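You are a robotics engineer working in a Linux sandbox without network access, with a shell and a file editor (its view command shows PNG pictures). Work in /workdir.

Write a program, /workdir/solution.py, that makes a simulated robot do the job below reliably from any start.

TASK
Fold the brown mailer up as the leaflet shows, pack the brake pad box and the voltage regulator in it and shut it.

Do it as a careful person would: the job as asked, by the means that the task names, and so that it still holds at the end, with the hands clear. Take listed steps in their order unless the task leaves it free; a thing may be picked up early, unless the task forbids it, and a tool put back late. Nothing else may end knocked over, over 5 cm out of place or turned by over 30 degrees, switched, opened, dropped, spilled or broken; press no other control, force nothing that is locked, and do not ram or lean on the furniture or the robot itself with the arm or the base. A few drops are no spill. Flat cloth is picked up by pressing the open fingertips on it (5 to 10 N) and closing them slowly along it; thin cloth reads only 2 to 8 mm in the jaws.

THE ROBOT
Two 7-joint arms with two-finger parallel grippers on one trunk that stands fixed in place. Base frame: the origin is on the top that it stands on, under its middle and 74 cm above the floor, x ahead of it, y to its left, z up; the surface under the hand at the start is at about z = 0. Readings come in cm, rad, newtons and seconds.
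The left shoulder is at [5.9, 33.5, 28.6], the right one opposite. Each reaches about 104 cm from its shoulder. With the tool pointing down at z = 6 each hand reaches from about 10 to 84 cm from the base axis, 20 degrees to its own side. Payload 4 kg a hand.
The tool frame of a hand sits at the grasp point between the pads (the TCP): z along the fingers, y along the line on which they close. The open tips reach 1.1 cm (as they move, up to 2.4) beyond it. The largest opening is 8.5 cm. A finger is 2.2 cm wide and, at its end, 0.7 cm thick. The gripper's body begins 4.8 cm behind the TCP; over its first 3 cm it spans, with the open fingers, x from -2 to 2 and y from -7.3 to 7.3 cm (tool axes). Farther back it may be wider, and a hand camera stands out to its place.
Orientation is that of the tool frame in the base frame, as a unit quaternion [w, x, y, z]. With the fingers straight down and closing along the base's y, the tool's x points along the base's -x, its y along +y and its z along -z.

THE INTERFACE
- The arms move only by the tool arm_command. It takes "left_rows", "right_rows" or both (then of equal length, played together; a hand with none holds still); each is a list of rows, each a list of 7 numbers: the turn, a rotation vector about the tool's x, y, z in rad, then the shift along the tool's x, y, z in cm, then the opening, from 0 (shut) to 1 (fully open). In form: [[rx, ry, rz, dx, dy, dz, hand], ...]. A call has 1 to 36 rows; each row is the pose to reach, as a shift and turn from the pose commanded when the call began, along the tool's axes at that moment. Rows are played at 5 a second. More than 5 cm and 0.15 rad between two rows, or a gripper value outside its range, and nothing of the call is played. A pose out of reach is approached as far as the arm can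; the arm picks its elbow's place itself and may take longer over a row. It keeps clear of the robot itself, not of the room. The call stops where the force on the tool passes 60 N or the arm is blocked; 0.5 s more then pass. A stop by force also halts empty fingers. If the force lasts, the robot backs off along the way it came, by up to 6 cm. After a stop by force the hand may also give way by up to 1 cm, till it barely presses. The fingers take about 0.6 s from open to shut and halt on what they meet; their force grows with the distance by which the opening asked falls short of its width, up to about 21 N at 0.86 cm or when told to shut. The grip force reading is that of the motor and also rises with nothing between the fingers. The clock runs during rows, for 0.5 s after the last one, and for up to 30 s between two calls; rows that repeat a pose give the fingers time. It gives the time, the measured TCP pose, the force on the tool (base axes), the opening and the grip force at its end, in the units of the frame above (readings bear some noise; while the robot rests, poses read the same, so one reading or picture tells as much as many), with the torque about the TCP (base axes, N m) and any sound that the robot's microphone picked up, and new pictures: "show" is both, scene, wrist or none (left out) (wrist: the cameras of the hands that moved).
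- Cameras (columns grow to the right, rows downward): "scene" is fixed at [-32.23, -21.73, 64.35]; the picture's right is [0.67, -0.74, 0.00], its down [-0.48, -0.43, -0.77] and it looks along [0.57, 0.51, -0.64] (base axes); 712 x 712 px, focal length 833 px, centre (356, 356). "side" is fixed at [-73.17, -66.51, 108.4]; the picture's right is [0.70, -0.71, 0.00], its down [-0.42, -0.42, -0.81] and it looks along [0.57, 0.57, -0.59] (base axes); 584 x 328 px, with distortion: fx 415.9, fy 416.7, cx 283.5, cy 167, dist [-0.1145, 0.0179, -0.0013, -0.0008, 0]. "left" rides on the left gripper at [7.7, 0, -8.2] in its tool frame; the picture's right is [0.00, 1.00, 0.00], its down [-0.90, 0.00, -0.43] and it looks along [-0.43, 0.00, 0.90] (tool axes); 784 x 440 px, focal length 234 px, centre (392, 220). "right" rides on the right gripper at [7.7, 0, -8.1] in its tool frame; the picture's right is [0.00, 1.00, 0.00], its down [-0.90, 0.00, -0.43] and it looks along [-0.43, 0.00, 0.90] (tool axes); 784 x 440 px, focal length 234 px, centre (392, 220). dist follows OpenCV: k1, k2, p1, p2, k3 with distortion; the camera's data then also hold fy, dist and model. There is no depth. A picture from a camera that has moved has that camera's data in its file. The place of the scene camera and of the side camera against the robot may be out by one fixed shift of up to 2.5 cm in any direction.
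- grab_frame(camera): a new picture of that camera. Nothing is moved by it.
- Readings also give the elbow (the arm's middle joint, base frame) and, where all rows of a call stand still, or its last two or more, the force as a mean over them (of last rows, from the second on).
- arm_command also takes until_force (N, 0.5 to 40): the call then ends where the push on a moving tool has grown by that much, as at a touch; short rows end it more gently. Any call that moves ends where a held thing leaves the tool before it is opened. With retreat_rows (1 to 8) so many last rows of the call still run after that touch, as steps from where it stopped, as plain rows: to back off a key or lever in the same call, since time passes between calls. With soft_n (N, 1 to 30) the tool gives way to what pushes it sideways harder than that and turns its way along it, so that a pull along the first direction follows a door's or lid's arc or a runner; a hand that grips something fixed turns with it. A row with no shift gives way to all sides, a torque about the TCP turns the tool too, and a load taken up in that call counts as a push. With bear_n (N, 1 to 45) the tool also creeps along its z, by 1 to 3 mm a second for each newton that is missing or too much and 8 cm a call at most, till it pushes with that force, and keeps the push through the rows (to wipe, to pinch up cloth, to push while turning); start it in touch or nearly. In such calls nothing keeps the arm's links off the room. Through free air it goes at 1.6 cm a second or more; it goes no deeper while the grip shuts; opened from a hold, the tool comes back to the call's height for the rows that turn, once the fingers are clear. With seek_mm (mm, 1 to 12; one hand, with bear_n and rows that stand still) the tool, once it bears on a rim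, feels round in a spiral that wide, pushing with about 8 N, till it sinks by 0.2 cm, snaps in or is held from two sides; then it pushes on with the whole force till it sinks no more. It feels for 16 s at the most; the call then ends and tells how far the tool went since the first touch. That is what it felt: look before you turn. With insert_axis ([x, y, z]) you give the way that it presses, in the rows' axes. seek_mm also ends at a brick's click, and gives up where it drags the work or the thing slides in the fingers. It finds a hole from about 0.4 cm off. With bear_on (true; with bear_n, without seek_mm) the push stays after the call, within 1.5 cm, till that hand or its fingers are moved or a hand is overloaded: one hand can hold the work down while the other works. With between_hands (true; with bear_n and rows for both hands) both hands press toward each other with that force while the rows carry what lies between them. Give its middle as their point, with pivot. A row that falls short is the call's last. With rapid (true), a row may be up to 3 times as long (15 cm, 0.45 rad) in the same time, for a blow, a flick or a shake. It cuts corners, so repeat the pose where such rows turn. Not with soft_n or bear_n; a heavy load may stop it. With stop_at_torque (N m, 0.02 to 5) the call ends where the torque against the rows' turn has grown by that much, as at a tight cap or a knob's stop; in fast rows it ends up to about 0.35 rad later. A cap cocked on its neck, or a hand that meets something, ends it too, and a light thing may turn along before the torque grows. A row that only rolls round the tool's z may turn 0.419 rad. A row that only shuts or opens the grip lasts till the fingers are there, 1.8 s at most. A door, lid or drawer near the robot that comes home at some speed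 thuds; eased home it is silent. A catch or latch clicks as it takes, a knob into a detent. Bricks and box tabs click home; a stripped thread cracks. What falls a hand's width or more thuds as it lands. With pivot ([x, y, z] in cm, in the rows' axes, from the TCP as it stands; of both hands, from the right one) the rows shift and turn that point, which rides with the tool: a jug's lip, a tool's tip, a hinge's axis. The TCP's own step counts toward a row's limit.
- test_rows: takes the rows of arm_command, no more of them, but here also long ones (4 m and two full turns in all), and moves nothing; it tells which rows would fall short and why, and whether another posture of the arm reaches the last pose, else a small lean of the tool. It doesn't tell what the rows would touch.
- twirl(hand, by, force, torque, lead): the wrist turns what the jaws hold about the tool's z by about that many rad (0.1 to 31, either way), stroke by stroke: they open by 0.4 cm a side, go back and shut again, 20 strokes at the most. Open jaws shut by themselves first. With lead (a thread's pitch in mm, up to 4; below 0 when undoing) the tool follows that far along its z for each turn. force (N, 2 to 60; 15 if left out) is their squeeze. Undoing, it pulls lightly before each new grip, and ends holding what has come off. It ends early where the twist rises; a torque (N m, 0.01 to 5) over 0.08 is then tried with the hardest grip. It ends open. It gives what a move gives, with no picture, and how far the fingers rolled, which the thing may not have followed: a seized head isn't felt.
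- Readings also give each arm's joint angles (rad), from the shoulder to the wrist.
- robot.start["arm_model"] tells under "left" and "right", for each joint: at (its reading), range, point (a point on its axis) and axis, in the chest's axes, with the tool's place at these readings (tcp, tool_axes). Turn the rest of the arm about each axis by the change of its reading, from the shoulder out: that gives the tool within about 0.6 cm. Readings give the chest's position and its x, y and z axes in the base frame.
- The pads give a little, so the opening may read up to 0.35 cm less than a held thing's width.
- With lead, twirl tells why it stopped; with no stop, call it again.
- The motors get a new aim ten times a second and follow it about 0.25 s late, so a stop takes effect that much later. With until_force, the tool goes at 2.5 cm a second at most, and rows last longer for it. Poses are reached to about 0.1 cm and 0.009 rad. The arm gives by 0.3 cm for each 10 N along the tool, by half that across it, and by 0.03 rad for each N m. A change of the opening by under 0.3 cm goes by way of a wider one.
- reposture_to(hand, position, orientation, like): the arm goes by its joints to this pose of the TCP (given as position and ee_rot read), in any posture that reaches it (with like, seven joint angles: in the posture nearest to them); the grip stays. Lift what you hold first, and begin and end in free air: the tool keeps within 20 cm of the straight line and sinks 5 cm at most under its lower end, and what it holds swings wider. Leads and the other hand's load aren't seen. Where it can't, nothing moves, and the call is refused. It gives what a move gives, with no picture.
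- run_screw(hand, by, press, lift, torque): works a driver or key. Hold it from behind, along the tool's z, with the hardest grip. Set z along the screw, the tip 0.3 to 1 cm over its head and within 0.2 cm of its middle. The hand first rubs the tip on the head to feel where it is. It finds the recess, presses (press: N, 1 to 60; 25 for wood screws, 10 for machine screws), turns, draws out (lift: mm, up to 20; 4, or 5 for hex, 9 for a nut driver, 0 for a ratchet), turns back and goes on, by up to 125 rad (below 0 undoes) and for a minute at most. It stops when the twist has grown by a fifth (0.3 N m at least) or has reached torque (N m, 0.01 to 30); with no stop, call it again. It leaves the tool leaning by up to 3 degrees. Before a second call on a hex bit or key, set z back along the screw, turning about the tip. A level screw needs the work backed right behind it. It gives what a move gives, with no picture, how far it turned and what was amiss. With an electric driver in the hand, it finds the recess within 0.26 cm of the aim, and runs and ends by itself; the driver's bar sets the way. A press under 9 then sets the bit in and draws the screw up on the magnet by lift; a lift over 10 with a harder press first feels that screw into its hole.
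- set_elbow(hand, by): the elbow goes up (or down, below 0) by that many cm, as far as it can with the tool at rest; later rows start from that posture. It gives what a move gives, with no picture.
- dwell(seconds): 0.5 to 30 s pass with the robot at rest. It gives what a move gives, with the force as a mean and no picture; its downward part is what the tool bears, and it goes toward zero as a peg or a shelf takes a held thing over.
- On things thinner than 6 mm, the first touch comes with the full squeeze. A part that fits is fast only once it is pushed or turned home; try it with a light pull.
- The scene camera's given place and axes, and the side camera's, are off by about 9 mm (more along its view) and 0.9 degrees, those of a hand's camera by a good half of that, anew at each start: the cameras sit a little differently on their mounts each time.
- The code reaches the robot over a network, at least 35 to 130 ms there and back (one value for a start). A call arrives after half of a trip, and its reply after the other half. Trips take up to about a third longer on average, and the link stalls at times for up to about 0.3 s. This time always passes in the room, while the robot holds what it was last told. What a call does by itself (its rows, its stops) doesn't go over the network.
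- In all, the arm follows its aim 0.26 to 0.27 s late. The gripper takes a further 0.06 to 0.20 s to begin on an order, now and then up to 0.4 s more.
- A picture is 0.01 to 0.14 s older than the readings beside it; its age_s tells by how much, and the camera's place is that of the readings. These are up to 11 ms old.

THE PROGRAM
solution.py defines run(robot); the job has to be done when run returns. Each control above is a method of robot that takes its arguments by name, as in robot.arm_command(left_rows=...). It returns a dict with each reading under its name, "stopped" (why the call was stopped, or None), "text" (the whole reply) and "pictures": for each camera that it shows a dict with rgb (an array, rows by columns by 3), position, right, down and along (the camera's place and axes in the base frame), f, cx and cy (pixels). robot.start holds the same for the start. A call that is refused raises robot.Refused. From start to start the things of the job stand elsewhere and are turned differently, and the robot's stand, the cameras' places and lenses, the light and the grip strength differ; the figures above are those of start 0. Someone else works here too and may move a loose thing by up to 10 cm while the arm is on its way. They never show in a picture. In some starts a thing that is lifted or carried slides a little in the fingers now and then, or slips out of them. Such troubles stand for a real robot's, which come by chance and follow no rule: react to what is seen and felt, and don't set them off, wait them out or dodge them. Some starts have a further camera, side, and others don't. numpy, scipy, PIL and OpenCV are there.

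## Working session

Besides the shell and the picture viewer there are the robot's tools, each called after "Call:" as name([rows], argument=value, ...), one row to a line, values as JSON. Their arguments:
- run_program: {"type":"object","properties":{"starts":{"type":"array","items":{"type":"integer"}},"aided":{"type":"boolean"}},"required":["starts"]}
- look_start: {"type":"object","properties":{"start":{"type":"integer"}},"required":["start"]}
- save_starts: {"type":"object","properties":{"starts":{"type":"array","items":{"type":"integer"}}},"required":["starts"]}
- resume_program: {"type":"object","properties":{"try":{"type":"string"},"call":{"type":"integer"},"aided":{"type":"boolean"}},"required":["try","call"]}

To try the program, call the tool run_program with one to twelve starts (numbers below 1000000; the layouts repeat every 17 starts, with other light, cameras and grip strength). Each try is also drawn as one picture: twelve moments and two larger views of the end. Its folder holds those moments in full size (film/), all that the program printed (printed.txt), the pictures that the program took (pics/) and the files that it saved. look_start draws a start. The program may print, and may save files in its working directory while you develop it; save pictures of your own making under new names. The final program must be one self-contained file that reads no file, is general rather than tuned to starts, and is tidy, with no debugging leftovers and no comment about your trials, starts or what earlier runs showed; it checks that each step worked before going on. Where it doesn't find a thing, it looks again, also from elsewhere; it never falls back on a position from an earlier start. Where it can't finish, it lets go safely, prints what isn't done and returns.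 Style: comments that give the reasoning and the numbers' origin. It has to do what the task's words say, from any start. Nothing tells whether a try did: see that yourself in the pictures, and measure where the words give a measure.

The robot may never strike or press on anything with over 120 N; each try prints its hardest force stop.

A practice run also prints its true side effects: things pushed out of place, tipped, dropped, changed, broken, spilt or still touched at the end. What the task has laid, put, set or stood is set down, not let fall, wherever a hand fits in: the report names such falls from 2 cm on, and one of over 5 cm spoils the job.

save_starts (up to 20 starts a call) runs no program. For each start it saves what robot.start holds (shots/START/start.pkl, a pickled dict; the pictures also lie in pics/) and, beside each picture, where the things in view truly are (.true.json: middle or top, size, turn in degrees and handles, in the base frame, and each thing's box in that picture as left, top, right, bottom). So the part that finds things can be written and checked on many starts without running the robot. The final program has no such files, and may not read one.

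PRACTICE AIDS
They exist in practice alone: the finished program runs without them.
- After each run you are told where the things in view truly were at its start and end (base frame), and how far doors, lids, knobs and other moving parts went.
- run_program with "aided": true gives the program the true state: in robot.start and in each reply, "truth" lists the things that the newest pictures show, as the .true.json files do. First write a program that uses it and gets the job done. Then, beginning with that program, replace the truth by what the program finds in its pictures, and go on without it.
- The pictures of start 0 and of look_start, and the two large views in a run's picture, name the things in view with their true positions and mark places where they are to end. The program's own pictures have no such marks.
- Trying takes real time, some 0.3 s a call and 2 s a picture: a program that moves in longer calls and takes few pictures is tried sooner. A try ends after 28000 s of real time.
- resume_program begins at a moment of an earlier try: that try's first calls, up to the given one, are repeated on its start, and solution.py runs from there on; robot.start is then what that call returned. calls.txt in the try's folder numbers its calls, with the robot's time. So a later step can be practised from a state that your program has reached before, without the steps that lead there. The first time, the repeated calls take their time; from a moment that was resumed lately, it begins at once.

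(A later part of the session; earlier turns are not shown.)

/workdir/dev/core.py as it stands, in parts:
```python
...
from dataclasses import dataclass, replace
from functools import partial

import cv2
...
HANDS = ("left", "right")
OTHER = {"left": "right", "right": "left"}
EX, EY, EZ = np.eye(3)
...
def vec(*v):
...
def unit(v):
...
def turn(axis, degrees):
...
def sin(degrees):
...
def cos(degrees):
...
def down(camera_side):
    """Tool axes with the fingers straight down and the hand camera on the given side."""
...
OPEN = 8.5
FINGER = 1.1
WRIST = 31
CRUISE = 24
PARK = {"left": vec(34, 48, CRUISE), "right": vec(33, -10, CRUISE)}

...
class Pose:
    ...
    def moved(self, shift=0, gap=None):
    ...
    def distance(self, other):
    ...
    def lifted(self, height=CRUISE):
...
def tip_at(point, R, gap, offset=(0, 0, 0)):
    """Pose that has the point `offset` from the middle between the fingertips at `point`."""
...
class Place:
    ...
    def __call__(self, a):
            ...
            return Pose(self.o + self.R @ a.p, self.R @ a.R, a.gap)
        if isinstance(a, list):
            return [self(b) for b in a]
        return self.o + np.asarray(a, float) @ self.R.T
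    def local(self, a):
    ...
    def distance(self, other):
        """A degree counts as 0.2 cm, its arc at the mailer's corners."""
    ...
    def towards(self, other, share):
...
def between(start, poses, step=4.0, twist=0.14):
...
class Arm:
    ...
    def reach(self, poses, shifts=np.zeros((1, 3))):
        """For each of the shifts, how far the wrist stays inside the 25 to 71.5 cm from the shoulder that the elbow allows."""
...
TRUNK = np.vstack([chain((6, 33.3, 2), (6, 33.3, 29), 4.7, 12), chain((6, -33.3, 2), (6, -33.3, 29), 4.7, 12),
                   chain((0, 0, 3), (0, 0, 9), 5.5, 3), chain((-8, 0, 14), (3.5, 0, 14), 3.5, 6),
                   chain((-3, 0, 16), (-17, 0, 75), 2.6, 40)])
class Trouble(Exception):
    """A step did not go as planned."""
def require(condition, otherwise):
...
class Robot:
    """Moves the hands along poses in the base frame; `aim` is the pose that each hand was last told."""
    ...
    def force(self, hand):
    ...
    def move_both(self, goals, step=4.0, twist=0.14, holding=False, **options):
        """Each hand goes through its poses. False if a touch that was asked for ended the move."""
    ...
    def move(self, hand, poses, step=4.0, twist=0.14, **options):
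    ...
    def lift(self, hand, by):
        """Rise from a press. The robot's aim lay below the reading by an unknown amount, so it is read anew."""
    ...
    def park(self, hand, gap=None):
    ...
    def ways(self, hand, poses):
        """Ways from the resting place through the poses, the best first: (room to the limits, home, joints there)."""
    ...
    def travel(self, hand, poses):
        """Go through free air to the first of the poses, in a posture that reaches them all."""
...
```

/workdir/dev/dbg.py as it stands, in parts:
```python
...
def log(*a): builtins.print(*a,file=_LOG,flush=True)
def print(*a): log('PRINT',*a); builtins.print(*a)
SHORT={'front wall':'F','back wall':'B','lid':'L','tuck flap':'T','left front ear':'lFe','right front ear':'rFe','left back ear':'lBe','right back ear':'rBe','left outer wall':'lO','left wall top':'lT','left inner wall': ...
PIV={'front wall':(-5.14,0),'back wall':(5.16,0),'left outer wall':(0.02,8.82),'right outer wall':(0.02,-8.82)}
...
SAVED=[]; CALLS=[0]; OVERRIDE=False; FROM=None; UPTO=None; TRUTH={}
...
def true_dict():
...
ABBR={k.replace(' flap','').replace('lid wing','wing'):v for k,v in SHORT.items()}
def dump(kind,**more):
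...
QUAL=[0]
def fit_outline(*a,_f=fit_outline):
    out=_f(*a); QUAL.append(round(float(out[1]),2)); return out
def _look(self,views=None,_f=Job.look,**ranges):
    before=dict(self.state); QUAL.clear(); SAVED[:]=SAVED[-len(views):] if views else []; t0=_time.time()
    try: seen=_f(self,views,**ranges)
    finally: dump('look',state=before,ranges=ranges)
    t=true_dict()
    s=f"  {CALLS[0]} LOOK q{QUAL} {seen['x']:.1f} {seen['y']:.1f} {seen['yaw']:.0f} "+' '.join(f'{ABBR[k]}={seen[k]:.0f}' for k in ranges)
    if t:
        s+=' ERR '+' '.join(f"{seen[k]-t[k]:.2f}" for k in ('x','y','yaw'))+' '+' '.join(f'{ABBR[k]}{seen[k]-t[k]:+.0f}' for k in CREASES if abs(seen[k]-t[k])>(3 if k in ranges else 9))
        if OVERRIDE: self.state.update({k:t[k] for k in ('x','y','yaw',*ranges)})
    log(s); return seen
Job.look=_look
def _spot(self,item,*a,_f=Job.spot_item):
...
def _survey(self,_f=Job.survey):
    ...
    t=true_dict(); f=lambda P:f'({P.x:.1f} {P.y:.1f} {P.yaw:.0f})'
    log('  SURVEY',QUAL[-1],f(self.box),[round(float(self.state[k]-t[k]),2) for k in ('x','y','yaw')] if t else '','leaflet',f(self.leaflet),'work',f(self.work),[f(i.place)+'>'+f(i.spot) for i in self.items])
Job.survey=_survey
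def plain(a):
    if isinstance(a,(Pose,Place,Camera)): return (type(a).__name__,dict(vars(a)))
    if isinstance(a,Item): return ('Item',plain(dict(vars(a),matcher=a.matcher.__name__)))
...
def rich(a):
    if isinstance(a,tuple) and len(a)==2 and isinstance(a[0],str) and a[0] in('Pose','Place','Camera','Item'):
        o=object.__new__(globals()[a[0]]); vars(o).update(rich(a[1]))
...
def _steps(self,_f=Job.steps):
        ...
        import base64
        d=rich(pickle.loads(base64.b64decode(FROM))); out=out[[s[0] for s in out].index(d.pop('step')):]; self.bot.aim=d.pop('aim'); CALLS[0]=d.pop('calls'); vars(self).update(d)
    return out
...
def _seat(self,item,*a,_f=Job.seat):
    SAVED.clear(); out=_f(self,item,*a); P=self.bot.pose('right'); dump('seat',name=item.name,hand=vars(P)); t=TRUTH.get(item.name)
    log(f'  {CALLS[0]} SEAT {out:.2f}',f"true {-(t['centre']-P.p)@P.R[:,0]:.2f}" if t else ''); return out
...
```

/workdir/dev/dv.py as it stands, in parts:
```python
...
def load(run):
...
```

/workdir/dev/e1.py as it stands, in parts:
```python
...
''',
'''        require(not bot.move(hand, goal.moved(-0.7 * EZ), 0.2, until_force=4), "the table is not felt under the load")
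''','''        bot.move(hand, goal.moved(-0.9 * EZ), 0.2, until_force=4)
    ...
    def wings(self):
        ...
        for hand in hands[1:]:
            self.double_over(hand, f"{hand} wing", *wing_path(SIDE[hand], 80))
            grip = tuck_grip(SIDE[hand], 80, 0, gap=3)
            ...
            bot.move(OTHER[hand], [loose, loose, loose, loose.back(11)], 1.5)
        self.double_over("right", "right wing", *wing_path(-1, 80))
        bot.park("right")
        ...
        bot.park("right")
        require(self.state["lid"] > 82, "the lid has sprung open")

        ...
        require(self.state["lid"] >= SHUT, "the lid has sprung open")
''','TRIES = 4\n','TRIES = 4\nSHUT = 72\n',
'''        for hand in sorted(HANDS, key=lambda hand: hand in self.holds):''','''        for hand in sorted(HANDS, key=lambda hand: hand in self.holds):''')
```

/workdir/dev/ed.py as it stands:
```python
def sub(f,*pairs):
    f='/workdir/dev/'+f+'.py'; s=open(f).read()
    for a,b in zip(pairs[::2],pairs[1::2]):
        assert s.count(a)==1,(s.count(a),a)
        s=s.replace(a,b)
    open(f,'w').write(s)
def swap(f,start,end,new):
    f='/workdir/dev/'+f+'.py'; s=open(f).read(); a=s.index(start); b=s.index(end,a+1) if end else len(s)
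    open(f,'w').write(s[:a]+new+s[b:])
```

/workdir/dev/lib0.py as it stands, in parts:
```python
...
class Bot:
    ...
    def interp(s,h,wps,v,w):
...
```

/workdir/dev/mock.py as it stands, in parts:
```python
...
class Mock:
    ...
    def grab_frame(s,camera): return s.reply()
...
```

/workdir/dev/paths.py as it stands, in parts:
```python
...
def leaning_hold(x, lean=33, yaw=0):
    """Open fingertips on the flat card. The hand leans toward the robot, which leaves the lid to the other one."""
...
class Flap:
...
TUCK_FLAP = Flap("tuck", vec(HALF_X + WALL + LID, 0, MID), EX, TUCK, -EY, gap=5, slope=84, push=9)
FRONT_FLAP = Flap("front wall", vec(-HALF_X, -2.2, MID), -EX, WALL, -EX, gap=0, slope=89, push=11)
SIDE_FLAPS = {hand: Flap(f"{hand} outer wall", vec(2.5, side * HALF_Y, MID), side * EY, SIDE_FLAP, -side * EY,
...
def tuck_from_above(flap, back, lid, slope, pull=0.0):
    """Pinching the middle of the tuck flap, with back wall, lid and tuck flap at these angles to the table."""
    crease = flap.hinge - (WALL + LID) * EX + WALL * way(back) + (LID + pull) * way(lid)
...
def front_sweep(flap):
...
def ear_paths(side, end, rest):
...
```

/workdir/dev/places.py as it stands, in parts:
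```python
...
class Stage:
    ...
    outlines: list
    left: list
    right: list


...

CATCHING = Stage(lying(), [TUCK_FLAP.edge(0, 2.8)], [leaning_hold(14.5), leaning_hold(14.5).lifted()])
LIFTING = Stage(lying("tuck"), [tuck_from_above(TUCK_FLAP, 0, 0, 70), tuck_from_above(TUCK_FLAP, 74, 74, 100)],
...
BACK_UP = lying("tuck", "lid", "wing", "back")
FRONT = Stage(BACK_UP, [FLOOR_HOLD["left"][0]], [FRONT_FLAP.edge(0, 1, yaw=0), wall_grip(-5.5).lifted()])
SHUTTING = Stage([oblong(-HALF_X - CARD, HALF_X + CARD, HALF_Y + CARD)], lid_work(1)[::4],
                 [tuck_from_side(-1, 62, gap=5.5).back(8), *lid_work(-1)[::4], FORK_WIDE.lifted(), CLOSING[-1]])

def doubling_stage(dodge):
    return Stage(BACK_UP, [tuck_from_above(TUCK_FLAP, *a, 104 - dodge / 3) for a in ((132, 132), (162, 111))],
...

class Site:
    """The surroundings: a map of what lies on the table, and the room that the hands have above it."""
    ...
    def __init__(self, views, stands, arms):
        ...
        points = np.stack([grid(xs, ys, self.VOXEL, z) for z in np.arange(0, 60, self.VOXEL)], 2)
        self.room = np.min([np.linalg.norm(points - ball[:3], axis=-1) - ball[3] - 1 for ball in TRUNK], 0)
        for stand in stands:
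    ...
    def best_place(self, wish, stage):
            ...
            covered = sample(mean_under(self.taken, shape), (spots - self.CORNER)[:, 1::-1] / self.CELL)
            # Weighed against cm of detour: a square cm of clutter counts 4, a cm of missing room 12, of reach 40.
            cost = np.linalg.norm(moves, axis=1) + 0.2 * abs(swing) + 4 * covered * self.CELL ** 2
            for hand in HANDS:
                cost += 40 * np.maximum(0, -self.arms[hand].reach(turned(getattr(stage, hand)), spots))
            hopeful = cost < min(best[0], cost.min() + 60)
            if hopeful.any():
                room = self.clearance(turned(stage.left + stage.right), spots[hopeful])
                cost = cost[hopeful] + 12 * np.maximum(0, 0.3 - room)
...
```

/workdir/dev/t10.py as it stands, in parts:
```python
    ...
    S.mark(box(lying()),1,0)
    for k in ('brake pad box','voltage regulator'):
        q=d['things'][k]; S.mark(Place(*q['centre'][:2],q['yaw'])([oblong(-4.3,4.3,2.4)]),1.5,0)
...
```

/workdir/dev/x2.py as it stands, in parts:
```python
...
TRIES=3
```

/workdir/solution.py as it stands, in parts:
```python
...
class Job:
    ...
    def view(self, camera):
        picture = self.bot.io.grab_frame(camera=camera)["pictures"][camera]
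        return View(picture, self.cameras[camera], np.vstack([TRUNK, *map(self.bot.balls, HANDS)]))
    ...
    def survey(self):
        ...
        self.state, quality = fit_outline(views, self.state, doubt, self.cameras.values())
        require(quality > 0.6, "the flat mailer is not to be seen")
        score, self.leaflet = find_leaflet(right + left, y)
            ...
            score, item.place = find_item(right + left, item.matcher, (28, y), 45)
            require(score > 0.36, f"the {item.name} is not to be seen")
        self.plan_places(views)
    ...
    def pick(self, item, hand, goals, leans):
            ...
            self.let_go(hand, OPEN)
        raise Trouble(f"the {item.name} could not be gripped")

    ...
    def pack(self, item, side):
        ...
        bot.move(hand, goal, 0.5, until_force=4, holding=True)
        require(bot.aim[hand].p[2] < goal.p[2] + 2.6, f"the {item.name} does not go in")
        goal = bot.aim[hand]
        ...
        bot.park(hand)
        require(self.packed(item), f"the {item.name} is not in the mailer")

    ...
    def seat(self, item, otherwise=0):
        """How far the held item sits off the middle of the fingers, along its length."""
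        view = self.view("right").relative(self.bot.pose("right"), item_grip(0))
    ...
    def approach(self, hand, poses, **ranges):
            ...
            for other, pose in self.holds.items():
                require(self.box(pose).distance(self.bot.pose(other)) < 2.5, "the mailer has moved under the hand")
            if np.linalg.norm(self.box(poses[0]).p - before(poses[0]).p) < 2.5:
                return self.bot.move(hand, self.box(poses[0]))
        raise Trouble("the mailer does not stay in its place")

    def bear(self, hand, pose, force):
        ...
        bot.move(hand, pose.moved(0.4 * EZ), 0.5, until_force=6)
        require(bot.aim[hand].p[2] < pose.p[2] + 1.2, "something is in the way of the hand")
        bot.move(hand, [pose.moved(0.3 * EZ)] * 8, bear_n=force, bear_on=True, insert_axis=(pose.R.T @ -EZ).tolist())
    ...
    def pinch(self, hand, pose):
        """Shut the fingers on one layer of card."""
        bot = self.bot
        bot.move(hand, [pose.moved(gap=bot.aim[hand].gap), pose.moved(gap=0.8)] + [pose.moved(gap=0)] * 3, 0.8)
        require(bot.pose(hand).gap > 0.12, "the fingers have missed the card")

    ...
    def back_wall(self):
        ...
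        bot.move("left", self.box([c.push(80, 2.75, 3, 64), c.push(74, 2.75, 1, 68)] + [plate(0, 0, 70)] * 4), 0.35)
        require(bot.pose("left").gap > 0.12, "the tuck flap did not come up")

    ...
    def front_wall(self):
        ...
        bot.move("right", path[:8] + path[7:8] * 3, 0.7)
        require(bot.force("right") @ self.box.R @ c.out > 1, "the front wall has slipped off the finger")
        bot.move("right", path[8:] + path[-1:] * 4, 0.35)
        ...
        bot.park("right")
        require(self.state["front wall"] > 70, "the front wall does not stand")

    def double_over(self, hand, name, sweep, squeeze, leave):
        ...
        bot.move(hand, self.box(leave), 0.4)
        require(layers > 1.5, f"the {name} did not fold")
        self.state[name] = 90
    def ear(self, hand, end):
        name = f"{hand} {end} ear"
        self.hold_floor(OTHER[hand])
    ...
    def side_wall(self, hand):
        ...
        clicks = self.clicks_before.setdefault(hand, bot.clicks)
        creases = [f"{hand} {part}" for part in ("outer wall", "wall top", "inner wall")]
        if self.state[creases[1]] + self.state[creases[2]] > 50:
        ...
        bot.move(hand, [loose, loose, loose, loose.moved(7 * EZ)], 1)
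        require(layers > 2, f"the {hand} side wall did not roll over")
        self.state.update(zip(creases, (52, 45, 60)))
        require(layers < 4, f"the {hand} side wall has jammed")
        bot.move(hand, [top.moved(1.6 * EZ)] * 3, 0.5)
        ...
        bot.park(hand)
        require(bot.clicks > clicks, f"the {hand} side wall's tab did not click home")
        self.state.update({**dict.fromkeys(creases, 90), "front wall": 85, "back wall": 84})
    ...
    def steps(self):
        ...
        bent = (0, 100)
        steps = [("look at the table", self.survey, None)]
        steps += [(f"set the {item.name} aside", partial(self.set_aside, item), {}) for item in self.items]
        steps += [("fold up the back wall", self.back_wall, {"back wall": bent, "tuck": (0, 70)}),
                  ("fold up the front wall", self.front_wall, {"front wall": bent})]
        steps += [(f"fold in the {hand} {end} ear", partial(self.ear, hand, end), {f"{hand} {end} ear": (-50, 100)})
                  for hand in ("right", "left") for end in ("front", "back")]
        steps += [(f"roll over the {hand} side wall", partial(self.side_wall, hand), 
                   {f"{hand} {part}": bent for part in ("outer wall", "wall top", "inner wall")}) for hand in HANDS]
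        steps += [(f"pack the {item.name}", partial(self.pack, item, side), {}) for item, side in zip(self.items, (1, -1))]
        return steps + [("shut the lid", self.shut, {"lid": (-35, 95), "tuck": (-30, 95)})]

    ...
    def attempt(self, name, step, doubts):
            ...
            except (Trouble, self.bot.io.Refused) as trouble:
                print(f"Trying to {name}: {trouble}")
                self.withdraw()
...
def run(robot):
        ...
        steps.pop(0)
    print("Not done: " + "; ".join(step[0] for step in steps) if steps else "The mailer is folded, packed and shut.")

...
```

```bash
cd /workdir/dev && python3 - <<'EOF'
from ed import *
sub('places','edge(0, 2.8)]','edge(0, 3)]','''            for hand in HANDS:
                cost += 40''','''            cost += 10 * (moves.any(1) | (swing != 0))
            for hand in HANDS:
                cost += 40''','''# Weighed against cm of detour: a square cm of clutter counts 4, a cm of missing room 12, of reach 40.''',
'''# In cm of detour: moving at all counts 10, a square cm of clutter 4, a cm too little room 12, or reach 40.''',
'''FRONT = Stage''','''BOX = [oblong(-HALF_X - CARD, HALF_X + CARD, HALF_Y + CARD)]
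FRONT = Stage''','''Stage([oblong(-HALF_X - CARD, HALF_X + CARD, HALF_Y + CARD)], lid_work''','''Stage(BOX, lid_work''',
'''    left: list
    right: list
''','''    left: list = ()
    right: list = ()
''','turned(stage.left + stage.right)','turned([*stage.left, *stage.right])',
'''class Site:''','''def packing_stage(hand, pose):
    return Stage(BOX, **{hand: [pose, pose.moved(14 * EZ)]})


def waiting_stage(hands):
    """An item lies there with room for the open fingers on both sides."""
    return Stage([oblong(-5, 5, 3.3)], **{hand: [item_grip(OPEN), item_grip(OPEN).lifted(14)] for hand in hands})


class Site:''')
sub('core','if isinstance(a, list):\n            return [self(b)','if isinstance(a, (list, tuple)):\n            return [self(b)')
EOF
cat > steps.py <<'EOF'


# ---------------------------------------------------------------------------------------------------------------
# The job.

TRIES = 4
# A shut lid is at 90 degrees; one whose tuck flap has missed the mailer springs back to about 50.
SHUT = 72


@dataclass
class Item:
    name: str
    width: float
    matcher: object
    side: int            # its half of the mailer
    place: Place = None  # where it was last seen
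    spot: Place = None   # where it waits while the mailer is folded
    hand: str = None     # the hand that packs it


class Job:
    def __init__(self, robot):
        self.bot = Robot(robot)
        self.cameras = {"scene": Camera(1.5, 0.02), "left": Camera(0.5, 0.01), "right": Camera(0.5, 0.01)}
        # The search for the flat blank spreads out from the middle of the scene camera's view.
        self.state = dict(dict.fromkeys(CREASES, 0.0), x=18, y=30, yaw=0)
        self.items = [Item("brake pad box", 4.8, brake_box_match, 1), Item("voltage regulator", 4.4, regulator_match, -1)]
        self.site = None
        self.places = {}         # where the mailer lies for each stage
        self.dodge = 0           # degrees by which the hands keep off the left shoulder at the back wall
        self.holds = {}          # hand: the pose in which it holds the mailer down
        self.loads = {}          # hand: the way back to where it took up its item
        self.clicks_before = {}  # hand: the count of clicks when it began its side wall

    @property
    def box(self):
        return Place(self.state["x"], self.state["y"], self.state["yaw"])

    def expect(self, place, angles=()):
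        self.state.update(angles, x=place.x, y=place.y, yaw=place.yaw)

    # Looking and planning.

    def view(self, camera):
        picture = self.bot.io.grab_frame(camera=camera)["pictures"][camera]
        return View(picture, self.cameras[camera], np.vstack([TRUNK, *map(self.bot.balls, HANDS)]))

    def views_from(self, hand, stations):
        """Pictures from above, at stations given as (x, y, the camera's side)."""
        poses = [Pose([x, y, 20], down(side), OPEN) for x, y, side in stations]
        self.bot.travel(hand, poses)
        views = []
        for pose in poses:
            self.bot.move(hand, [pose, pose])
            views.append(self.view(hand))
        self.bot.park(hand)
        return views

    def overview(self):
        """The mailer from both sides and from the scene camera."""
        x, y = np.clip(self.box.x, 26, 32), self.box.y
        return (self.views_from("right", [(x - 4, min(y - 17, 22), -EY)])
                + self.views_from("left", [(x + 4, y + 17, EY)]) + [self.view("scene")])

    def look(self, ranges=(), views=None):
        """Find the mailer anew. `ranges` has the creases that are in doubt, with their least and greatest angles."""
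        ranges, views = dict(ranges), views or [self.view(camera) for camera in self.cameras]
        doubt = {**dict.fromkeys(CREASES, 3), **dict.fromkeys(ranges, 10), "x": 2, "y": 2, "yaw": 6}
        seen, quality = fit_outline(views, search_angles(views, self.state, ranges), doubt)
        if quality < 0.7:
            elsewhere = search_angles(views, search_place(views, self.state, 16, 40), ranges)
            seen, quality = max((seen, quality), fit_outline(views, elsewhere, doubt), key=lambda fit: fit[1])
        require(quality > 0.3, "the mailer does not look as it should")
        self.state.update({k: seen[k] for k in ("x", "y", "yaw", *ranges)})

    def survey(self):
        """Find everything. The blank's known outline also tells how each camera sits on its mount."""
        for hand in HANDS:
            self.bot.park(hand, OPEN)
        scene = self.view("scene")
        self.state = search_place([scene], self.state, 36, 60)
        y = self.state["y"]
        near = min(y, 25)
        right = self.views_from("right", [(22, near - 10, -EY), (22, near + 2, EY), (30, near - 28, -EX),
                                          (29, near - 54, -EX)])
        close = right + self.views_from("left", [(31, y + 18, -EX), (31, y + 6, -EY)])
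        doubt = {"x": 3, "y": 3, "yaw": 10}
        afar, self.state = (fit_outline(views, search_place(views, self.state, 8, 12), doubt)[0]
                            for views in ([scene], close))
        scene.camera.error[:3] += scene.axes @ [self.state["x"] - afar["x"], self.state["y"] - afar["y"], 0]
        self.state, quality = fit_outline([scene] + close, self.state, doubt, self.cameras.values())
        require(quality > 0.6, "the flat mailer is not to be seen")
        for item in self.items:
            score, item.place = find_item(close, item.matcher, (28, y), 45)
            require(score > 0.36, f"the {item.name} is not to be seen")
        stands = [find_stand(close, y), find_stand(right[-1:], y - 72)]
        self.site = Site([scene] + close, [place for score, place in stands if score > 0.25], self.bot.arm)
        self.plan()

    def plan(self):
        """Choose the mailer's place for each stage, and spots for the items off its track.

        The places wished for lie midway between the mast and the left arm's foot: close to the robot while the
        blank is long, and farther out once the left wrist has to work over it."""
        def put(name, wish, *variants):
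            found = [site.best_place(wish, stage) for stage in variants]
            best = int(np.argmin([cost for cost, _ in found]))
            self.places[name] = found[best][1]
            return found[best][1], best

        site = self.site
        site.mark(self.box(lying()) + [item.place(oblong(-5, 5, 3)) for item in self.items], 1, 0)
        lifting, _ = put("lifting", Place(11, 17.5, 0), LIFTING)
        place, dodging = put("doubling", Place(28.3, 17.5, 0), doubling_stage(0), doubling_stage(30))
        self.dodge = 30 * dodging
        for name, stage in (("front", FRONT), ("right ears", ear_stage("right")), ("left ears", ear_stage("left")),
                            ("left wall", rolling_stage("left")), ("right wall", rolling_stage("right"))):
            place, _ = put(name, place, stage)
        for place in (self.box.towards(self.catching_place(), t) for t in np.linspace(0, 1, 6)):
            site.mark(place(lying()), 2)
        site.mark(lifting(lying()), 2)
        for a, b in pairwise(self.places.values()):
            site.mark([outline for t in np.linspace(0, 1, 6) for outline in a.towards(b, t)(BACK_UP)], 3)
        shutting, _ = put("shutting", Place(24.5, 19, 0), SHUTTING)
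        for item in self.items:
            hands, pose = ("right", "left"), packing_pose(item.side, item.width)
            item.hand = hands[put(item.name, shutting, *(packing_stage(hand, pose) for hand in hands))[1]]
        # An item that the left hand has to bring gets the nearer spot.
        for item in sorted(self.items, key=lambda item: -item.place.y):
            wish = Place(*self.places["right wall"](vec(6, -29, 0))[:2], 0) if item.hand == "right" else item.place
            item.spot = site.best_place(wish, waiting_stage({item.hand, self.nearer_hand(item)}))[1]
            site.mark([item.spot(oblong(-4.3, 4.3, 2.4))], 1)

    def catching_place(self):
        lifting = self.places["lifting"]
        return self.site.best_place(self.box if self.box.distance(lifting) < 20 else lifting, CATCHING)[1]

    def choose(self, hand, routes):
        """The first route that the arm follows well and freely, else the best: (its index, its room in cm)."""
        merits, rooms = [], []
        for poses in routes:
            rooms.append(self.site.clearance(between(poses[0], poses))[0])
            clear = min(0.15, (rooms[-1] - 0.6) / 10)
            merits.append(min(clear, self.bot.ways(hand, poses)[0][0]) if clear > -0.1 else clear - 1)
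            if merits[-1] > 0.14:
                break
        best = int(np.argmax(merits))
        return best, rooms[best]

    # The two items.

    @staticmethod
    def nearer_hand(item):
        return "left" if item.place.y > (34 if item.hand == "right" and item.place.x < 33 else 24) else "right"

    def spot_item(self, item, hand):
        """Find the item from the hand over it; where that fails, from higher up and from both sides."""
        last = item.place
        for shift in ((0, 0, 0), (0, 0, 11), (0, 8, 0), (0, -16, 0)):
            if any(shift):
                self.bot.move(hand, [self.bot.aim[hand].moved(vec(*shift))] * 3)
            score, place = find_item([self.view(hand)], item.matcher, last.o, 20 if any(shift) else 12)
            if score > (0.25 if np.linalg.norm(place.o - last.o) < 3 else 0.42):
                item.place = place
                return
        item.place = None
        raise Trouble(f"the {item.name} is not where it was")

    def search_item(self, item):
        """Look over the whole table for an item that has been lost from sight."""
        middle = self.places["front"]
        y = middle.y
        views = (self.views_from("right", [(24, y - 36, -EY), (24, y - 19, -EY)])
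                 + self.views_from("left", [(32, y + 19, EY), (31, y + 30, -EX)]))
        score, place = find_item(views, item.matcher, middle.o, 50)
        require(score > 0.42, f"the {item.name} is not to be seen")
        item.place = place

    def pick(self, item, hand, onward, leans):
        """Take the item so that it can be carried along one of the routes `onward(lean)`. Gives that route."""
        def route(grip, rest):
            low = item.place(grip)
            return [low.moved(9 * EZ, OPEN), low, low.lifted(rest[0].p[2]), *rest, rest[-1].lifted(14)]

        bot, blocked = self.bot, False
        for _ in range(6):
            options = [(item_grip(item.width + 1.8, flip, lean), rest) for lean in leans for flip in (0, 180)
                       for rest in onward(lean)]
            best, room = self.choose(hand, [route(*option) for option in options])
            grip, rest = options[best]
            bot.travel(hand, route(grip, rest))
            last = item.place
            self.spot_item(item, hand)
            if np.linalg.norm(item.place.o - last.o) > 2 or abs(sin(item.place.yaw - last.yaw)) > 0.25:
                blocked = False
                continue
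            if (blocked or room < 0.5) and np.linalg.norm(item.spot.o - item.place.o) > 3:
                self.draw_out(item, hand)
                blocked = False
                continue
            low = item.place(Place(0, 0, 180 * (cos(item.place.yaw - last.yaw) < 0))(grip))
            bot.move(hand, [low.moved(7 * EZ)] * 3)
            bot.move(hand, low, 0.5, until_force=5)
            blocked = bot.aim[hand].p[2] > low.p[2] + 0.4
            if not blocked:
                bot.move(hand, [bot.aim[hand].moved(gap=0)] * 4, 1.5)
                if abs(bot.pose(hand).gap - item.width) < 0.4:
                    self.loads[hand] = [bot.aim[hand].lifted(rest[0].p[2]), bot.aim[hand]]
                    return rest
            self.let_go(hand, min(OPEN, item.width + 2.5))
        raise Trouble(f"the {item.name} could not be gripped")

    def draw_out(self, item, hand):
        """With a fingertip on its top, draw an item toward its spot from where the open hand has no room."""
        way_out = unit(item.spot.o - item.place.o)
        tops = [tip_at(item.place.o + ITEM_HEIGHT * EZ, down(turn(EZ, a) @ way_out), 0) for a in (0, 45, -45, 90, -90)]
        routes = [[top.moved(5 * EZ), top, top.moved(4.5 * way_out)] for top in tops]
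        route = routes[self.choose(hand, routes)[0]]
        self.bot.travel(hand, route)
        self.bear(hand, route[1], 8)
        self.drag(hand, route[2:], 8)
        item.place = Place(*route[2].p[:2], item.place.yaw)

    def set_down(self, hand, route):
        bot, goal = self.bot, route[-1]
        bot.move(hand, [bot.aim[hand].lifted(route[0].p[2]), *route[:-1], goal.moved(1.2 * EZ)], 2.5, holding=True)
        bot.move(hand, goal.moved(-0.9 * EZ), 0.2, until_force=4)
        require(abs(bot.aim[hand].p[2] - goal.p[2]) < 0.8, "the table is not felt under the load")
        del self.loads[hand]
        self.let_go(hand, bot.pose(hand).gap + 2)

    def set_aside(self, item, height=3):
        """Bring an item to its spot, carrying it low in case it slips."""
        def onward(lean):
            goals = (item.spot(item_grip(0, flip, lean)) for flip in (0, 180))
            return [[goal.moved(height * EZ), goal] for goal in goals]

        if item.place is None:
            self.search_item(item)
        if item.place.distance(item.spot) < 1:
            return
        hand = self.nearer_hand(item)
        self.bot.park("right")
        if hand == "left":
            self.bot.shift("right", vec(-3, -25, 2))
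        self.set_down(hand, self.pick(item, hand, onward, (0, 14, -14, 28, -28, 40)))
        item.place = item.spot
        self.bot.park("right")

    def pack(self, item):
        def onward(_):
            # The way in is from the side, past the open lid.
            return [self.box([inside.moved(vec(-1, 23 * SIDE[hand], 9)), inside.moved(9 * EZ), inside])]

        bot, hand, inside = self.bot, item.hand, packing_pose(item.side, item.width)
        self.release()
        if item.place is None:
            self.search_item(item)
        if self.packed(item):
            return
        self.slide_to(self.places[item.name])
        if np.linalg.norm(item.place.o - item.spot.o) > 12:
            self.set_aside(item, 9)
        route = self.pick(item, hand, onward, [0])
        seat = self.seat(item, 0)
        bot.move(hand, [self.loads[hand][0], route[0]], 2.5, holding=True)
        self.loads[hand].insert(0, route[0])
        bot.move(hand, [route[1]] * 3, 2.5, holding=True)
        self.look()
        # Between the fingers an item is seen up to 1 cm off, so within that only a change tells of a slip.
        slip = self.seat(item, seat) - seat * (abs(seat) < 1)
        goal = self.box(inside.moved(-slip * EX))
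        bot.move(hand, [goal.moved(8 * EZ)] * 3, holding=True)
        bot.move(hand, goal, 0.5, until_force=4, holding=True)
        require(bot.aim[hand].p[2] < goal.p[2] + ITEM_HEIGHT + 0.8, f"the {item.name} does not go in")
        goal = bot.aim[hand]
        loose = goal.moved(item.side * 0.4 * goal.R[:, 1], item.width + 1.2)
        del self.loads[hand]
        bot.move(hand, [goal.moved(gap=item.width - 0.5), loose, loose, loose, loose.back(9)], 1)
        item.place = Place(*self.box(vec(0.3, item.side * 3.6, 0))[:2], self.box.yaw)
        bot.move(hand, [item.place(item_grip(OPEN)).moved(vec(2, 0, 12))] * 3)
        self.spot_item(item, hand)
        bot.park(hand)
        require(self.packed(item), f"the {item.name} is not in the mailer")

    def packed(self, item):
        return all(abs(self.box.local(item.place.o)[:2]) < [HALF_X - 1, HALF_Y - 1])

    def seat(self, item, otherwise):
        """How far the held item sits off the middle of the fingers, along its length."""
        view = self.view(item.hand).relative(self.bot.pose(item.hand), item_grip(0))
        score, place = find_item([view], item.matcher, (0, 0), 1)
        return place.x if score > 0.2 and abs(place.y) < 0.6 and abs(place.x) < 3 else otherwise

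    # Holding and moving the mailer.

    def approach(self, hand, poses, ranges=()):
        """Go to the first of the poses, which are in the mailer's frame, and see that the mailer is still there."""
        for _ in range(3):
            before = self.box
            self.bot.travel(hand, before(poses))
            self.look(ranges)
            for other, pose in self.holds.items():
                require(self.box(pose).distance(self.bot.pose(other)) < 2.5, "the mailer has moved under the hand")
            if np.linalg.norm(self.box(poses[0]).p - before(poses[0]).p) < 2.5:
                self.bot.move(hand, self.box(poses[0]))
                return
        raise Trouble("the mailer does not stay in its place")

    def bear(self, hand, pose, force):
        """Come down to the pose and keep pressing there."""
        bot = self.bot
        bot.move(hand, pose.moved(0.4 * EZ), 0.5, until_force=6)
        require(bot.aim[hand].p[2] < pose.p[2] + 1.2, "something is in the way of the hand")
        bot.move(hand, [pose.moved(0.3 * EZ)] * 8, bear_n=force, bear_on=True, insert_axis=(pose.R.T @ -EZ).tolist())
        require(np.linalg.norm(bot.force(hand)) > force / 2, "the hand finds nothing to press on")

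    def hold(self, hand, pose, force):
        if hand not in self.holds or self.holds[hand].distance(pose) > 0:
            self.release()
            self.approach(hand, [pose.moved(8 * EZ), pose])
            self.holds[hand] = pose
            self.bear(hand, self.box(pose), force)

    def release(self):
        for hand in self.holds:
            self.bot.lift(hand, 2)
            self.bot.park(hand)
        self.holds = {}

    def drag(self, hand, path, force):
        """The pads grip better than the table, so what the hand presses on goes with it."""
        self.bot.move(hand, path, 0.5, 0.03, bear_n=force, insert_axis=(path[0].R.T @ -EZ).tolist())
        self.bot.lift(hand, 2)
        self.bot.park(hand)

    def pinch(self, hand, pose):
        """Shut the fingers on one layer of card."""
        bot = self.bot
        bot.move(hand, [pose.moved(gap=bot.aim[hand].gap), pose.moved(gap=0.8)] + [pose.moved(gap=0)] * 3, 0.8)
        require(bot.pose(hand).gap > 0.4 * CARD, "the fingers have missed the card")

    def let_go(self, hand, gap=4.0, back=3):
        loose = self.bot.aim[hand].moved(gap=gap)
        self.bot.move(hand, [loose, loose, loose, loose.back(back)], 1.5)
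        self.bot.park(hand)

    def lay_out(self):
        """Drag the flat blank to where both hands can get at its far end."""
        def path(pose):
            places = [self.box.towards(goal, t) for t in np.linspace(0, 1, 12)]
            for stand in self.site.stands[:1]:
                # As the blank turns, its far corners would swing into the leaflet.
                overlaps = [max(0, 1 + stand.local(place(np.vstack(lying())))[:, 0].max()) for place in places]
                places[1:] = [Place(p.x - overlap, p.y, p.yaw) for p, overlap in zip(places, overlaps)][1:]
            return [place(pose) for place in places]

        for _ in range(4):
            goal = self.catching_place()
            if goal.distance(self.box) < 0.5:
                return
            # The arm's give keeps the blank half a centimetre short of the aim.
            goal = Place(goal.x - 0.5, goal.y, goal.yaw)
            hand, pose = "right", leaning_hold(14.5)
            if self.bot.arm[hand].reach(path(pose.lifted()))[0] < 0:
                hand, pose = "left", leaning_hold(19, -15)
            self.approach(hand, [pose.moved(8 * EZ), *map(self.box.local, path(pose))])
            self.bear(hand, self.box(pose), 12)
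            self.drag(hand, path(pose), 12)
        raise Trouble("the blank does not come clear of the leaflet")

    def slide_to(self, goal):
        """Bring the mailer to a place by its front wall, held as near its middle as the right hand reaches."""
        grip = wall_grip(np.clip(28 - max(goal.y, self.box.y), -5.5, -2.3))
        for _ in range(4):
            off = goal.local(self.box.o)
            if -0.6 < off[0] < 1 and abs(off[1]) < 1.2 and abs(self.box.yaw - goal.yaw) < 4:
                return
            self.release()
            self.approach("right", [grip.moved(5 * EZ, 4.5), grip, self.box.local(goal(grip))])
            self.pinch("right", self.box(grip))
            self.bot.move("right", goal(grip), 1.0, 0.06)
            self.expect(goal)
            self.let_go("right")
            self.look()
        raise Trouble("the mailer does not come to its place")

    # Folding.

    def raise_flap(self, hand, flap, later):
        """Get a finger behind a flat flap. Gives the flap with its place corrected by what the finger felt."""
        def at(*args, **more):
            return self.box(felt.edge(*args, **more))

        def push():
            return bot.force(hand) @ outward

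        def catch_edge(force, press):
            """Feel for the table, then for the edge, and push on that. Gives how far the aim lies past it."""
            start = self.box(flap.edge(0, 0.9))
            bot.move(hand, [start.moved(height * EZ) for height in (1.8, 1.1, 0.6)])
            bot.move(hand, start.moved(-0.5 * EZ), 0.1, until_force=3)
            felt.hinge = flap.hinge + (bot.aim[hand].p - start.p) * EZ
            # Pressed lightly on the table, the tip cannot ride up over the edge.
            bot.move(hand, [at(-press, 0.8), at(-press, -1.2)], 0.15, until_force=5)
            past = (at(0, 0).p - bot.aim[hand].p) @ outward + 0.03 * force
            for _ in range(5):
                bot.move(hand, [at(-press, -past)] * 5, 0.2)
                if push() > force - 1.2:
                    break
                past += GIVE * (force - push())
            error = (bot.pose(hand).p - at(0, 0).p) @ outward
            felt.hinge = felt.hinge + error * flap.out
            return past + error

        def lift_edge(past):
            """A short flap is bent till it stays ajar. A long one is held up while the finger tips under it."""
            top = [at(height, -past) for height in (1.9, 2.7, 3.4)] if short else [at(1.1, -past, roll=20)]
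            bot.move(hand, [at(0.3, -past), at(1.1, -past), *top], 0.4 if short else 0.25, 0.07)
            if push() < 3:
                return False
            if short:
                bot.move(hand, [at(1.5, 0.9), at(0.3, 0.9)], 0.4)
            else:
                bot.move(hand, [at(1.5, -past, 70, roll=20, yaw=0), at(1.7, -past, 50, roll=20, yaw=0)], 0.25, 0.07)
            return True

        bot, felt, short = self.bot, replace(flap), flap.length <= WALL
        self.approach(hand, [flap.edge(0, 0.9).moved(8 * EZ), flap.edge(0, 0.9), *later])
        outward = self.box.R @ flap.out
        if flap.length * sin(self.state[flap.name]) > 2:
            bot.move(hand, at(0.4, 0.9), 1.5)
        else:
            variants = ((0, 0.1), (0, 0.15), (2, 0.05), (-1, 0.2), (3, 0), (1, 0.1))
            require(any(lift_edge(catch_edge(flap.push + more, press)) for more, press in variants),
                    f"the edge of the {flap.name} slips off the finger")
        if short:
            bot.move(hand, at(0.05, 0.9, yaw=0))
            bot.move(hand, [at(0.05, -0.5, yaw=0)] * 3 + [at(height, -0.5, depth=1, yaw=0) for height in (2, 3, 3.8)], 0.3)
        else:
            bot.move(hand, at(2.2, -0.2, 50, depth=0.7, roll=20, yaw=0), 0.25, 0.07)
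        return replace(felt, hinge=vec(*felt.hinge[:2], MID))

    def catch_tuck(self, later):
        """Bend up the tuck flap of the flat blank and pinch it: it is the handle for the lid and the back wall."""
        bot = self.bot
        self.lay_out()
        self.hold("right", leaning_hold(14.5), 25)
        flap = self.raise_flap("left", TUCK_FLAP, [self.box.local(pose) for pose in later])
        bot.move("left", self.box([flap.touch(*a) for a in (
            (42, 4.9, 78), (48, 4.9, 70), (56, 4.8, 64), (72, 4.5, 64), (80, 2.75, 64))]), 0.6)
        bot.move("left", self.box([flap.touch(80, 2.75, 64, gap=3), flap.touch(74, 2.75, 68, gap=1)]
                                  + [tuck_from_above(flap, 0, 0, 70)] * 4), 0.35)
        require(bot.pose("left").gap > 0.4 * CARD, "the tuck flap did not come up")
        bot.lift("right", 2)

    def catch_tuck_again(self, later):
        """Pinch the tuck flap where it has sprung to after slipping out of the fingers."""
        def grip():
            back, lid, tuck = np.cumsum([self.state[name] for name in HALF_BENT])
            slope = np.clip(tuck, 62, 95)
            return tuck_from_above(TUCK_FLAP, back, lid, slope).moved(3 * (way(tuck) - way(slope)), 6)

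        self.approach("left", [grip().back(6), grip(), *map(self.box.local, later)], HALF_BENT)
        self.bot.move("left", self.box(grip().back(5)))
        self.bot.move("left", self.box(grip()), 0.8)
        back, lid, tuck = np.cumsum([self.state[name] for name in HALF_BENT])
        self.pinch("left", self.box(tuck_from_above(TUCK_FLAP, back, lid, np.clip(tuck, 62, 95))))

    def back_wall(self):
        """The left hand raises lid and back wall as one plate; the right one holds the floor, then creases the wall."""
        def plate(back, slope, lid=None, pull=0.0):
            return tuck_from_above(TUCK_FLAP, back, lid or back, slope, pull)

        bot, near, far = self.bot, self.places["lifting"], self.places["doubling"]
        # The left hand leans away from the right one, as far as its own shoulder lets it.
        lean = 104 - self.dodge / 3
        press = partial(presser, roll=0.7 * self.dodge)
        rest = self.state["back wall"] * (self.state["back wall"] > 5)
        if rest > 75:
            self.expect(self.box, BACK_STANDING)
            return
        later = near([plate(rest, 70), plate(70, 72)]) + far([plate(110, min(95, lean)), plate(172, lean, 110)])
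        flat = not rest and self.state["tuck"] < 20
        (self.catch_tuck if flat else self.catch_tuck_again)(later)

        over_floor = near(leaning_hold(-1, 20)).moved(2 * EZ)
        if flat:
            bot.move("right", over_floor)
        bot.move("left", near(plate(rest, 70)), 1.0, 0.06, holding=True)
        if not flat:
            bot.travel("right", [over_floor.back(12), over_floor, far(leaning_hold(-1, 33, self.dodge))])
        self.expect(near, {"back wall": rest, "lid": 0, "tuck": 70 - rest})
        self.look()
        self.holds = {"right": leaning_hold(-1, 20)}
        self.bear("right", self.box(leaning_hold(-1, 20)), 25)
        # A light pull keeps the plate straight, so that the crease at the floor yields and not the lid's.
        angles = np.maximum(rest, (0, 0, 0, 3, 6, *range(10, 75, 5)))
        bot.move("left", self.box([plate(a, max(66, a), pull=np.interp(a, (30, 60), (0.5, 0.1))) for a in angles]
                                  + [plate(74, 100)]), 1, holding=True)

        # With the lid up the blank is short enough to go out from the robot. The right hand hovers over its floor.
        bot.lift("right", 0.9)
        here = self.box
        shares = np.linspace(0, 1, 20)
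        bot.move("right", here(leaning_hold(-1, 20)).moved(0.15 * EZ))
        bot.move_both({"left": [here.towards(far, t)(plate(74 + 4 * t, 100 + 5 * t).moved(2.5 * t * EX)) for t in shares],
                       "right": [here.towards(far, t)(leaning_hold(-1, 20 + 13 * t, self.dodge * t)).moved(0.2 * EZ)
                                 for t in shares]}, holding=True)
        self.expect(far, {"back wall": 70, "lid": 6, "tuck": 30})
        self.bear("right", far(leaning_hold(-1, 33, self.dodge)), 20)
        self.look({"back wall": (55, 85)})
        box = self.box
        bot.move("left", box([plate(a, min(slope, lean)) for a, slope in ((80, 102), (90, 100), (100, 97), (112, 95))]),
                 1, holding=True)

        # Past upright the lid itself holds the floor down. The right hand goes round it to behind the wall.
        bot.lift("right", 2)
        self.holds = {}
        here = box.local(bot.aim["right"])
        bot.move("right", box([here.moved(-20 * EY, OPEN), Pose(here.p + vec(4, -24, 8), down(-EX), 0)]))
        beside, above = box([press(128).moved(vec(1, -22, 5)), press(128).moved(vec(1, 0, 3))])
        bot.travel("right", [beside, *box([press(128), press(175)])])
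        bot.move("left", box([plate(122, min(99, lean)), plate(132, lean)]), 1, holding=True)
        bot.move("right", [above, box(press(122))], 2)
        for pushed, back, lid in ((132, 131, 131), (148, 142, 127), (164, 152, 119), (180, 160, 112), (184, 162, 111)):
            bot.move_both({"left": [box(plate(back, lean, lid))], "right": [box(press(pushed))]}, 0.3)
        bot.move_both({"left": box([plate(back, lean, lid) for back, lid in ((150, 117), (140, 120), (132, 116))]),
                       "right": box([press(angle) for angle in (158, 140, 120)])})
        bot.move("right", [above, beside], 2)
        bot.move("left", box([plate(120, min(96, lean), 103), plate(100, 82, 83), plate(83, 74, 68)]), 1)
        self.let_go("left", 3.5)
        bot.park("right")
        self.expect(box, BACK_STANDING)
        self.look({"back wall": (40, 100)})
        require(self.state["back wall"] > 68, "the back wall does not stand")

    def front_wall(self):
        bot, goal = self.bot, self.places["front"]
        if self.state["front wall"] > 70:
            return
        if self.box.distance(goal) > 2.5:
            pose = FLOOR_HOLD["right"][0]
            self.approach("right", [pose.moved(8 * EZ), pose, self.box.local(goal(pose))])
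            self.bear("right", self.box(pose), 12)
            self.drag("right", [goal(pose)], 12)
            self.expect(goal)
        self.hold("left", *FLOOR_HOLD["left"])
        flap = self.raise_flap("right", FRONT_FLAP, front_sweep(FRONT_FLAP))
        path = self.box(front_sweep(flap))
        bot.move("right", path[:8] + path[7:8] * 3, 0.7)
        require(bot.force("right") @ self.box.R @ flap.out > 1, "the front wall has slipped off the finger")
        bot.move("right", path[8:] + path[-1:] * 4, 0.35)
        bot.move("right", path[:2:-1], 1.5)
        bot.shift("right", 8 * EZ)
        self.expect(self.box, FRONT_STANDING)
        self.look({"front wall": (0, 110)})
        bot.park("right")
        require(self.state["front wall"] > 70, "the front wall does not stand")

    def double_over(self, hand, name, sweep, squeeze, leave):
        bot = self.bot
        bot.move(hand, self.box(sweep), 0.8)
        bot.move(hand, self.box(squeeze), 0.35)
        layers = bot.pose(hand).gap / CARD
        bot.move(hand, self.box(leave), 0.4)
        require(layers > 1.5, f"the {name} did not fold")
        self.state[name] = 90

    def ear(self, hand, end):
        name = f"{hand} {end} ear"
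        self.slide_to(self.places[hand + " ears"])
        self.hold(OTHER[hand], *FLOOR_HOLD[OTHER[hand]])
        paths = ear_paths(SIDE[hand], 1 if end == "back" else -1, min(self.state[name], -10))
        self.approach(hand, [paths[0][0].moved(4 * EZ)] + sum(paths, []))
        self.double_over(hand, name, *paths)
        self.bot.park(hand)

    def side_wall(self, hand):
        """Stand the side flap up, wrap it over the ears, and press its tab into the floor's slot."""
        bot, side = self.bot, SIDE[hand]
        self.slide_to(self.places[hand + " wall"])
        self.hold(OTHER[hand], *(FLOOR_HOLD["right"] if hand == "left" else INNER_HOLD))
        clicks = self.clicks_before.setdefault(hand, bot.clicks)
        creases = [f"{hand} {part}" for part in SIDE_CREASES]
        if self.state[creases[1]] + self.state[creases[2]] > 50:
            roll = [astride(side, *a) for a in ROLL_AGAIN]
            self.approach(hand, [roll[0].moved(5 * EZ)] + roll)
        else:
            roll = [astride(side, *a) for a in ROLL[1:2] * 2 + ROLL[1:]]
            flap = self.raise_flap(hand, SIDE_FLAPS[hand], rising_path(SIDE_FLAPS[hand]) + roll)
            bot.move(hand, self.box(rising_path(flap)), 0.8, 0.1)
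        bot.move(hand, self.box(roll), 0.4)
        # Squeezed quickly, the tab would shoot past its slot. Outer wall, ear and inner wall make three layers.
        squeeze, top = (self.box(astride(side, (8.3, z), (9, z), shut=True)) for z in (1.2, WALL + CARD))
        for gaps in (np.linspace(2.2, 1.4, 8), np.linspace(1.4, 0.45, 36), np.linspace(0.45, 0, 18)):
            bot.move(hand, [squeeze.moved(gap=gap) for gap in gaps], 0.3)
            layers = bot.pose(hand).gap / CARD
            if gaps[-1] < 1 and layers < 4:
                break
        loose = squeeze.moved(gap=min(OPEN, layers * CARD + 0.9))
        bot.move(hand, [loose, loose, loose, loose.moved(7 * EZ)], 1)
        require(layers > 2, f"the {hand} side wall did not roll over")
        self.state.update(zip(creases, SIDE_SPRUNG))
        require(layers < 4, f"the {hand} side wall has jammed")
        bot.move(hand, [top.moved(1.6 * EZ)] * 3, 0.5)
        bot.move(hand, top.moved(-0.7 * EZ), 0.15, until_force=16)
        bot.lift(hand, 2)
        bot.park(hand)
        require(bot.clicks > clicks, f"the {hand} side wall's tab did not click home")
        self.state.update({**dict.fromkeys(creases, 90), "front wall": 85, "back wall": 84})

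    def take_tuck(self, hand):
        """Pinch the tuck flap from the side, as it stands, and hold the lid nearly upright."""
        def grip():
            back, lid, tuck = (self.state[name] for name in ranges)
            return tuck_from_side(SIDE[hand], back + lid, tuck, back, 5.5)

        ranges = {"back wall": (80, 95), "lid": (-35, 70), "tuck": (-30, 80)}
        self.approach(hand, [grip().back(8), grip()] + lid_work(SIDE[hand]), ranges)
        self.bot.move(hand, self.box(grip().back(6)))
        self.pinch(hand, self.box(grip()))
        self.bot.move(hand, self.box(tuck_from_side(SIDE[hand])), 1)
        self.state.update({"back wall": 88, "lid": -8, "tuck": 0})

    def wings(self):
        """One hand holds the lid while the other doubles its wing over. The left one ends up holding it."""
        bot = self.bot
        # A lid that hangs forward is too near the right shoulder, so then the left hand takes it first.
        hands = ["right", "left"] if self.state["lid"] < 10 else ["left", "right", "left"]
        self.take_tuck(hands[0])
        self.approach(hands[1], lid_work(SIDE[hands[1]]))
        for hand in hands[1:]:
            self.double_over(hand, f"{hand} wing", *wing_paths(SIDE[hand]))
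            grip = tuck_from_side(SIDE[hand], gap=3)
            bot.move(hand, self.box([grip.back(6.5), grip]), 1.5)
            self.pinch(hand, self.box(grip))
            loose = bot.aim[OTHER[hand]].moved(gap=3)
            bot.move(OTHER[hand], [loose, loose, loose, loose.back(11)], 1.5)
        self.double_over("right", "right wing", *wing_paths(-1))
        bot.park("right")

    def close_lid(self):
        """The left hand bends the tuck flap square and hands the lid over to the right one, which drives it home."""
        bot = self.bot
        bot.move("left", self.box([tuck_from_side(1, 80 + 42 * t, 90 * t, 90) for t in np.linspace(0, 1, 12)]), 1)
        self.state.update({"back wall": 90, "lid": 32, "tuck": 90})
        self.approach("right", [FORK_WIDE.back(5), FORK_WIDE] + CLOSING)
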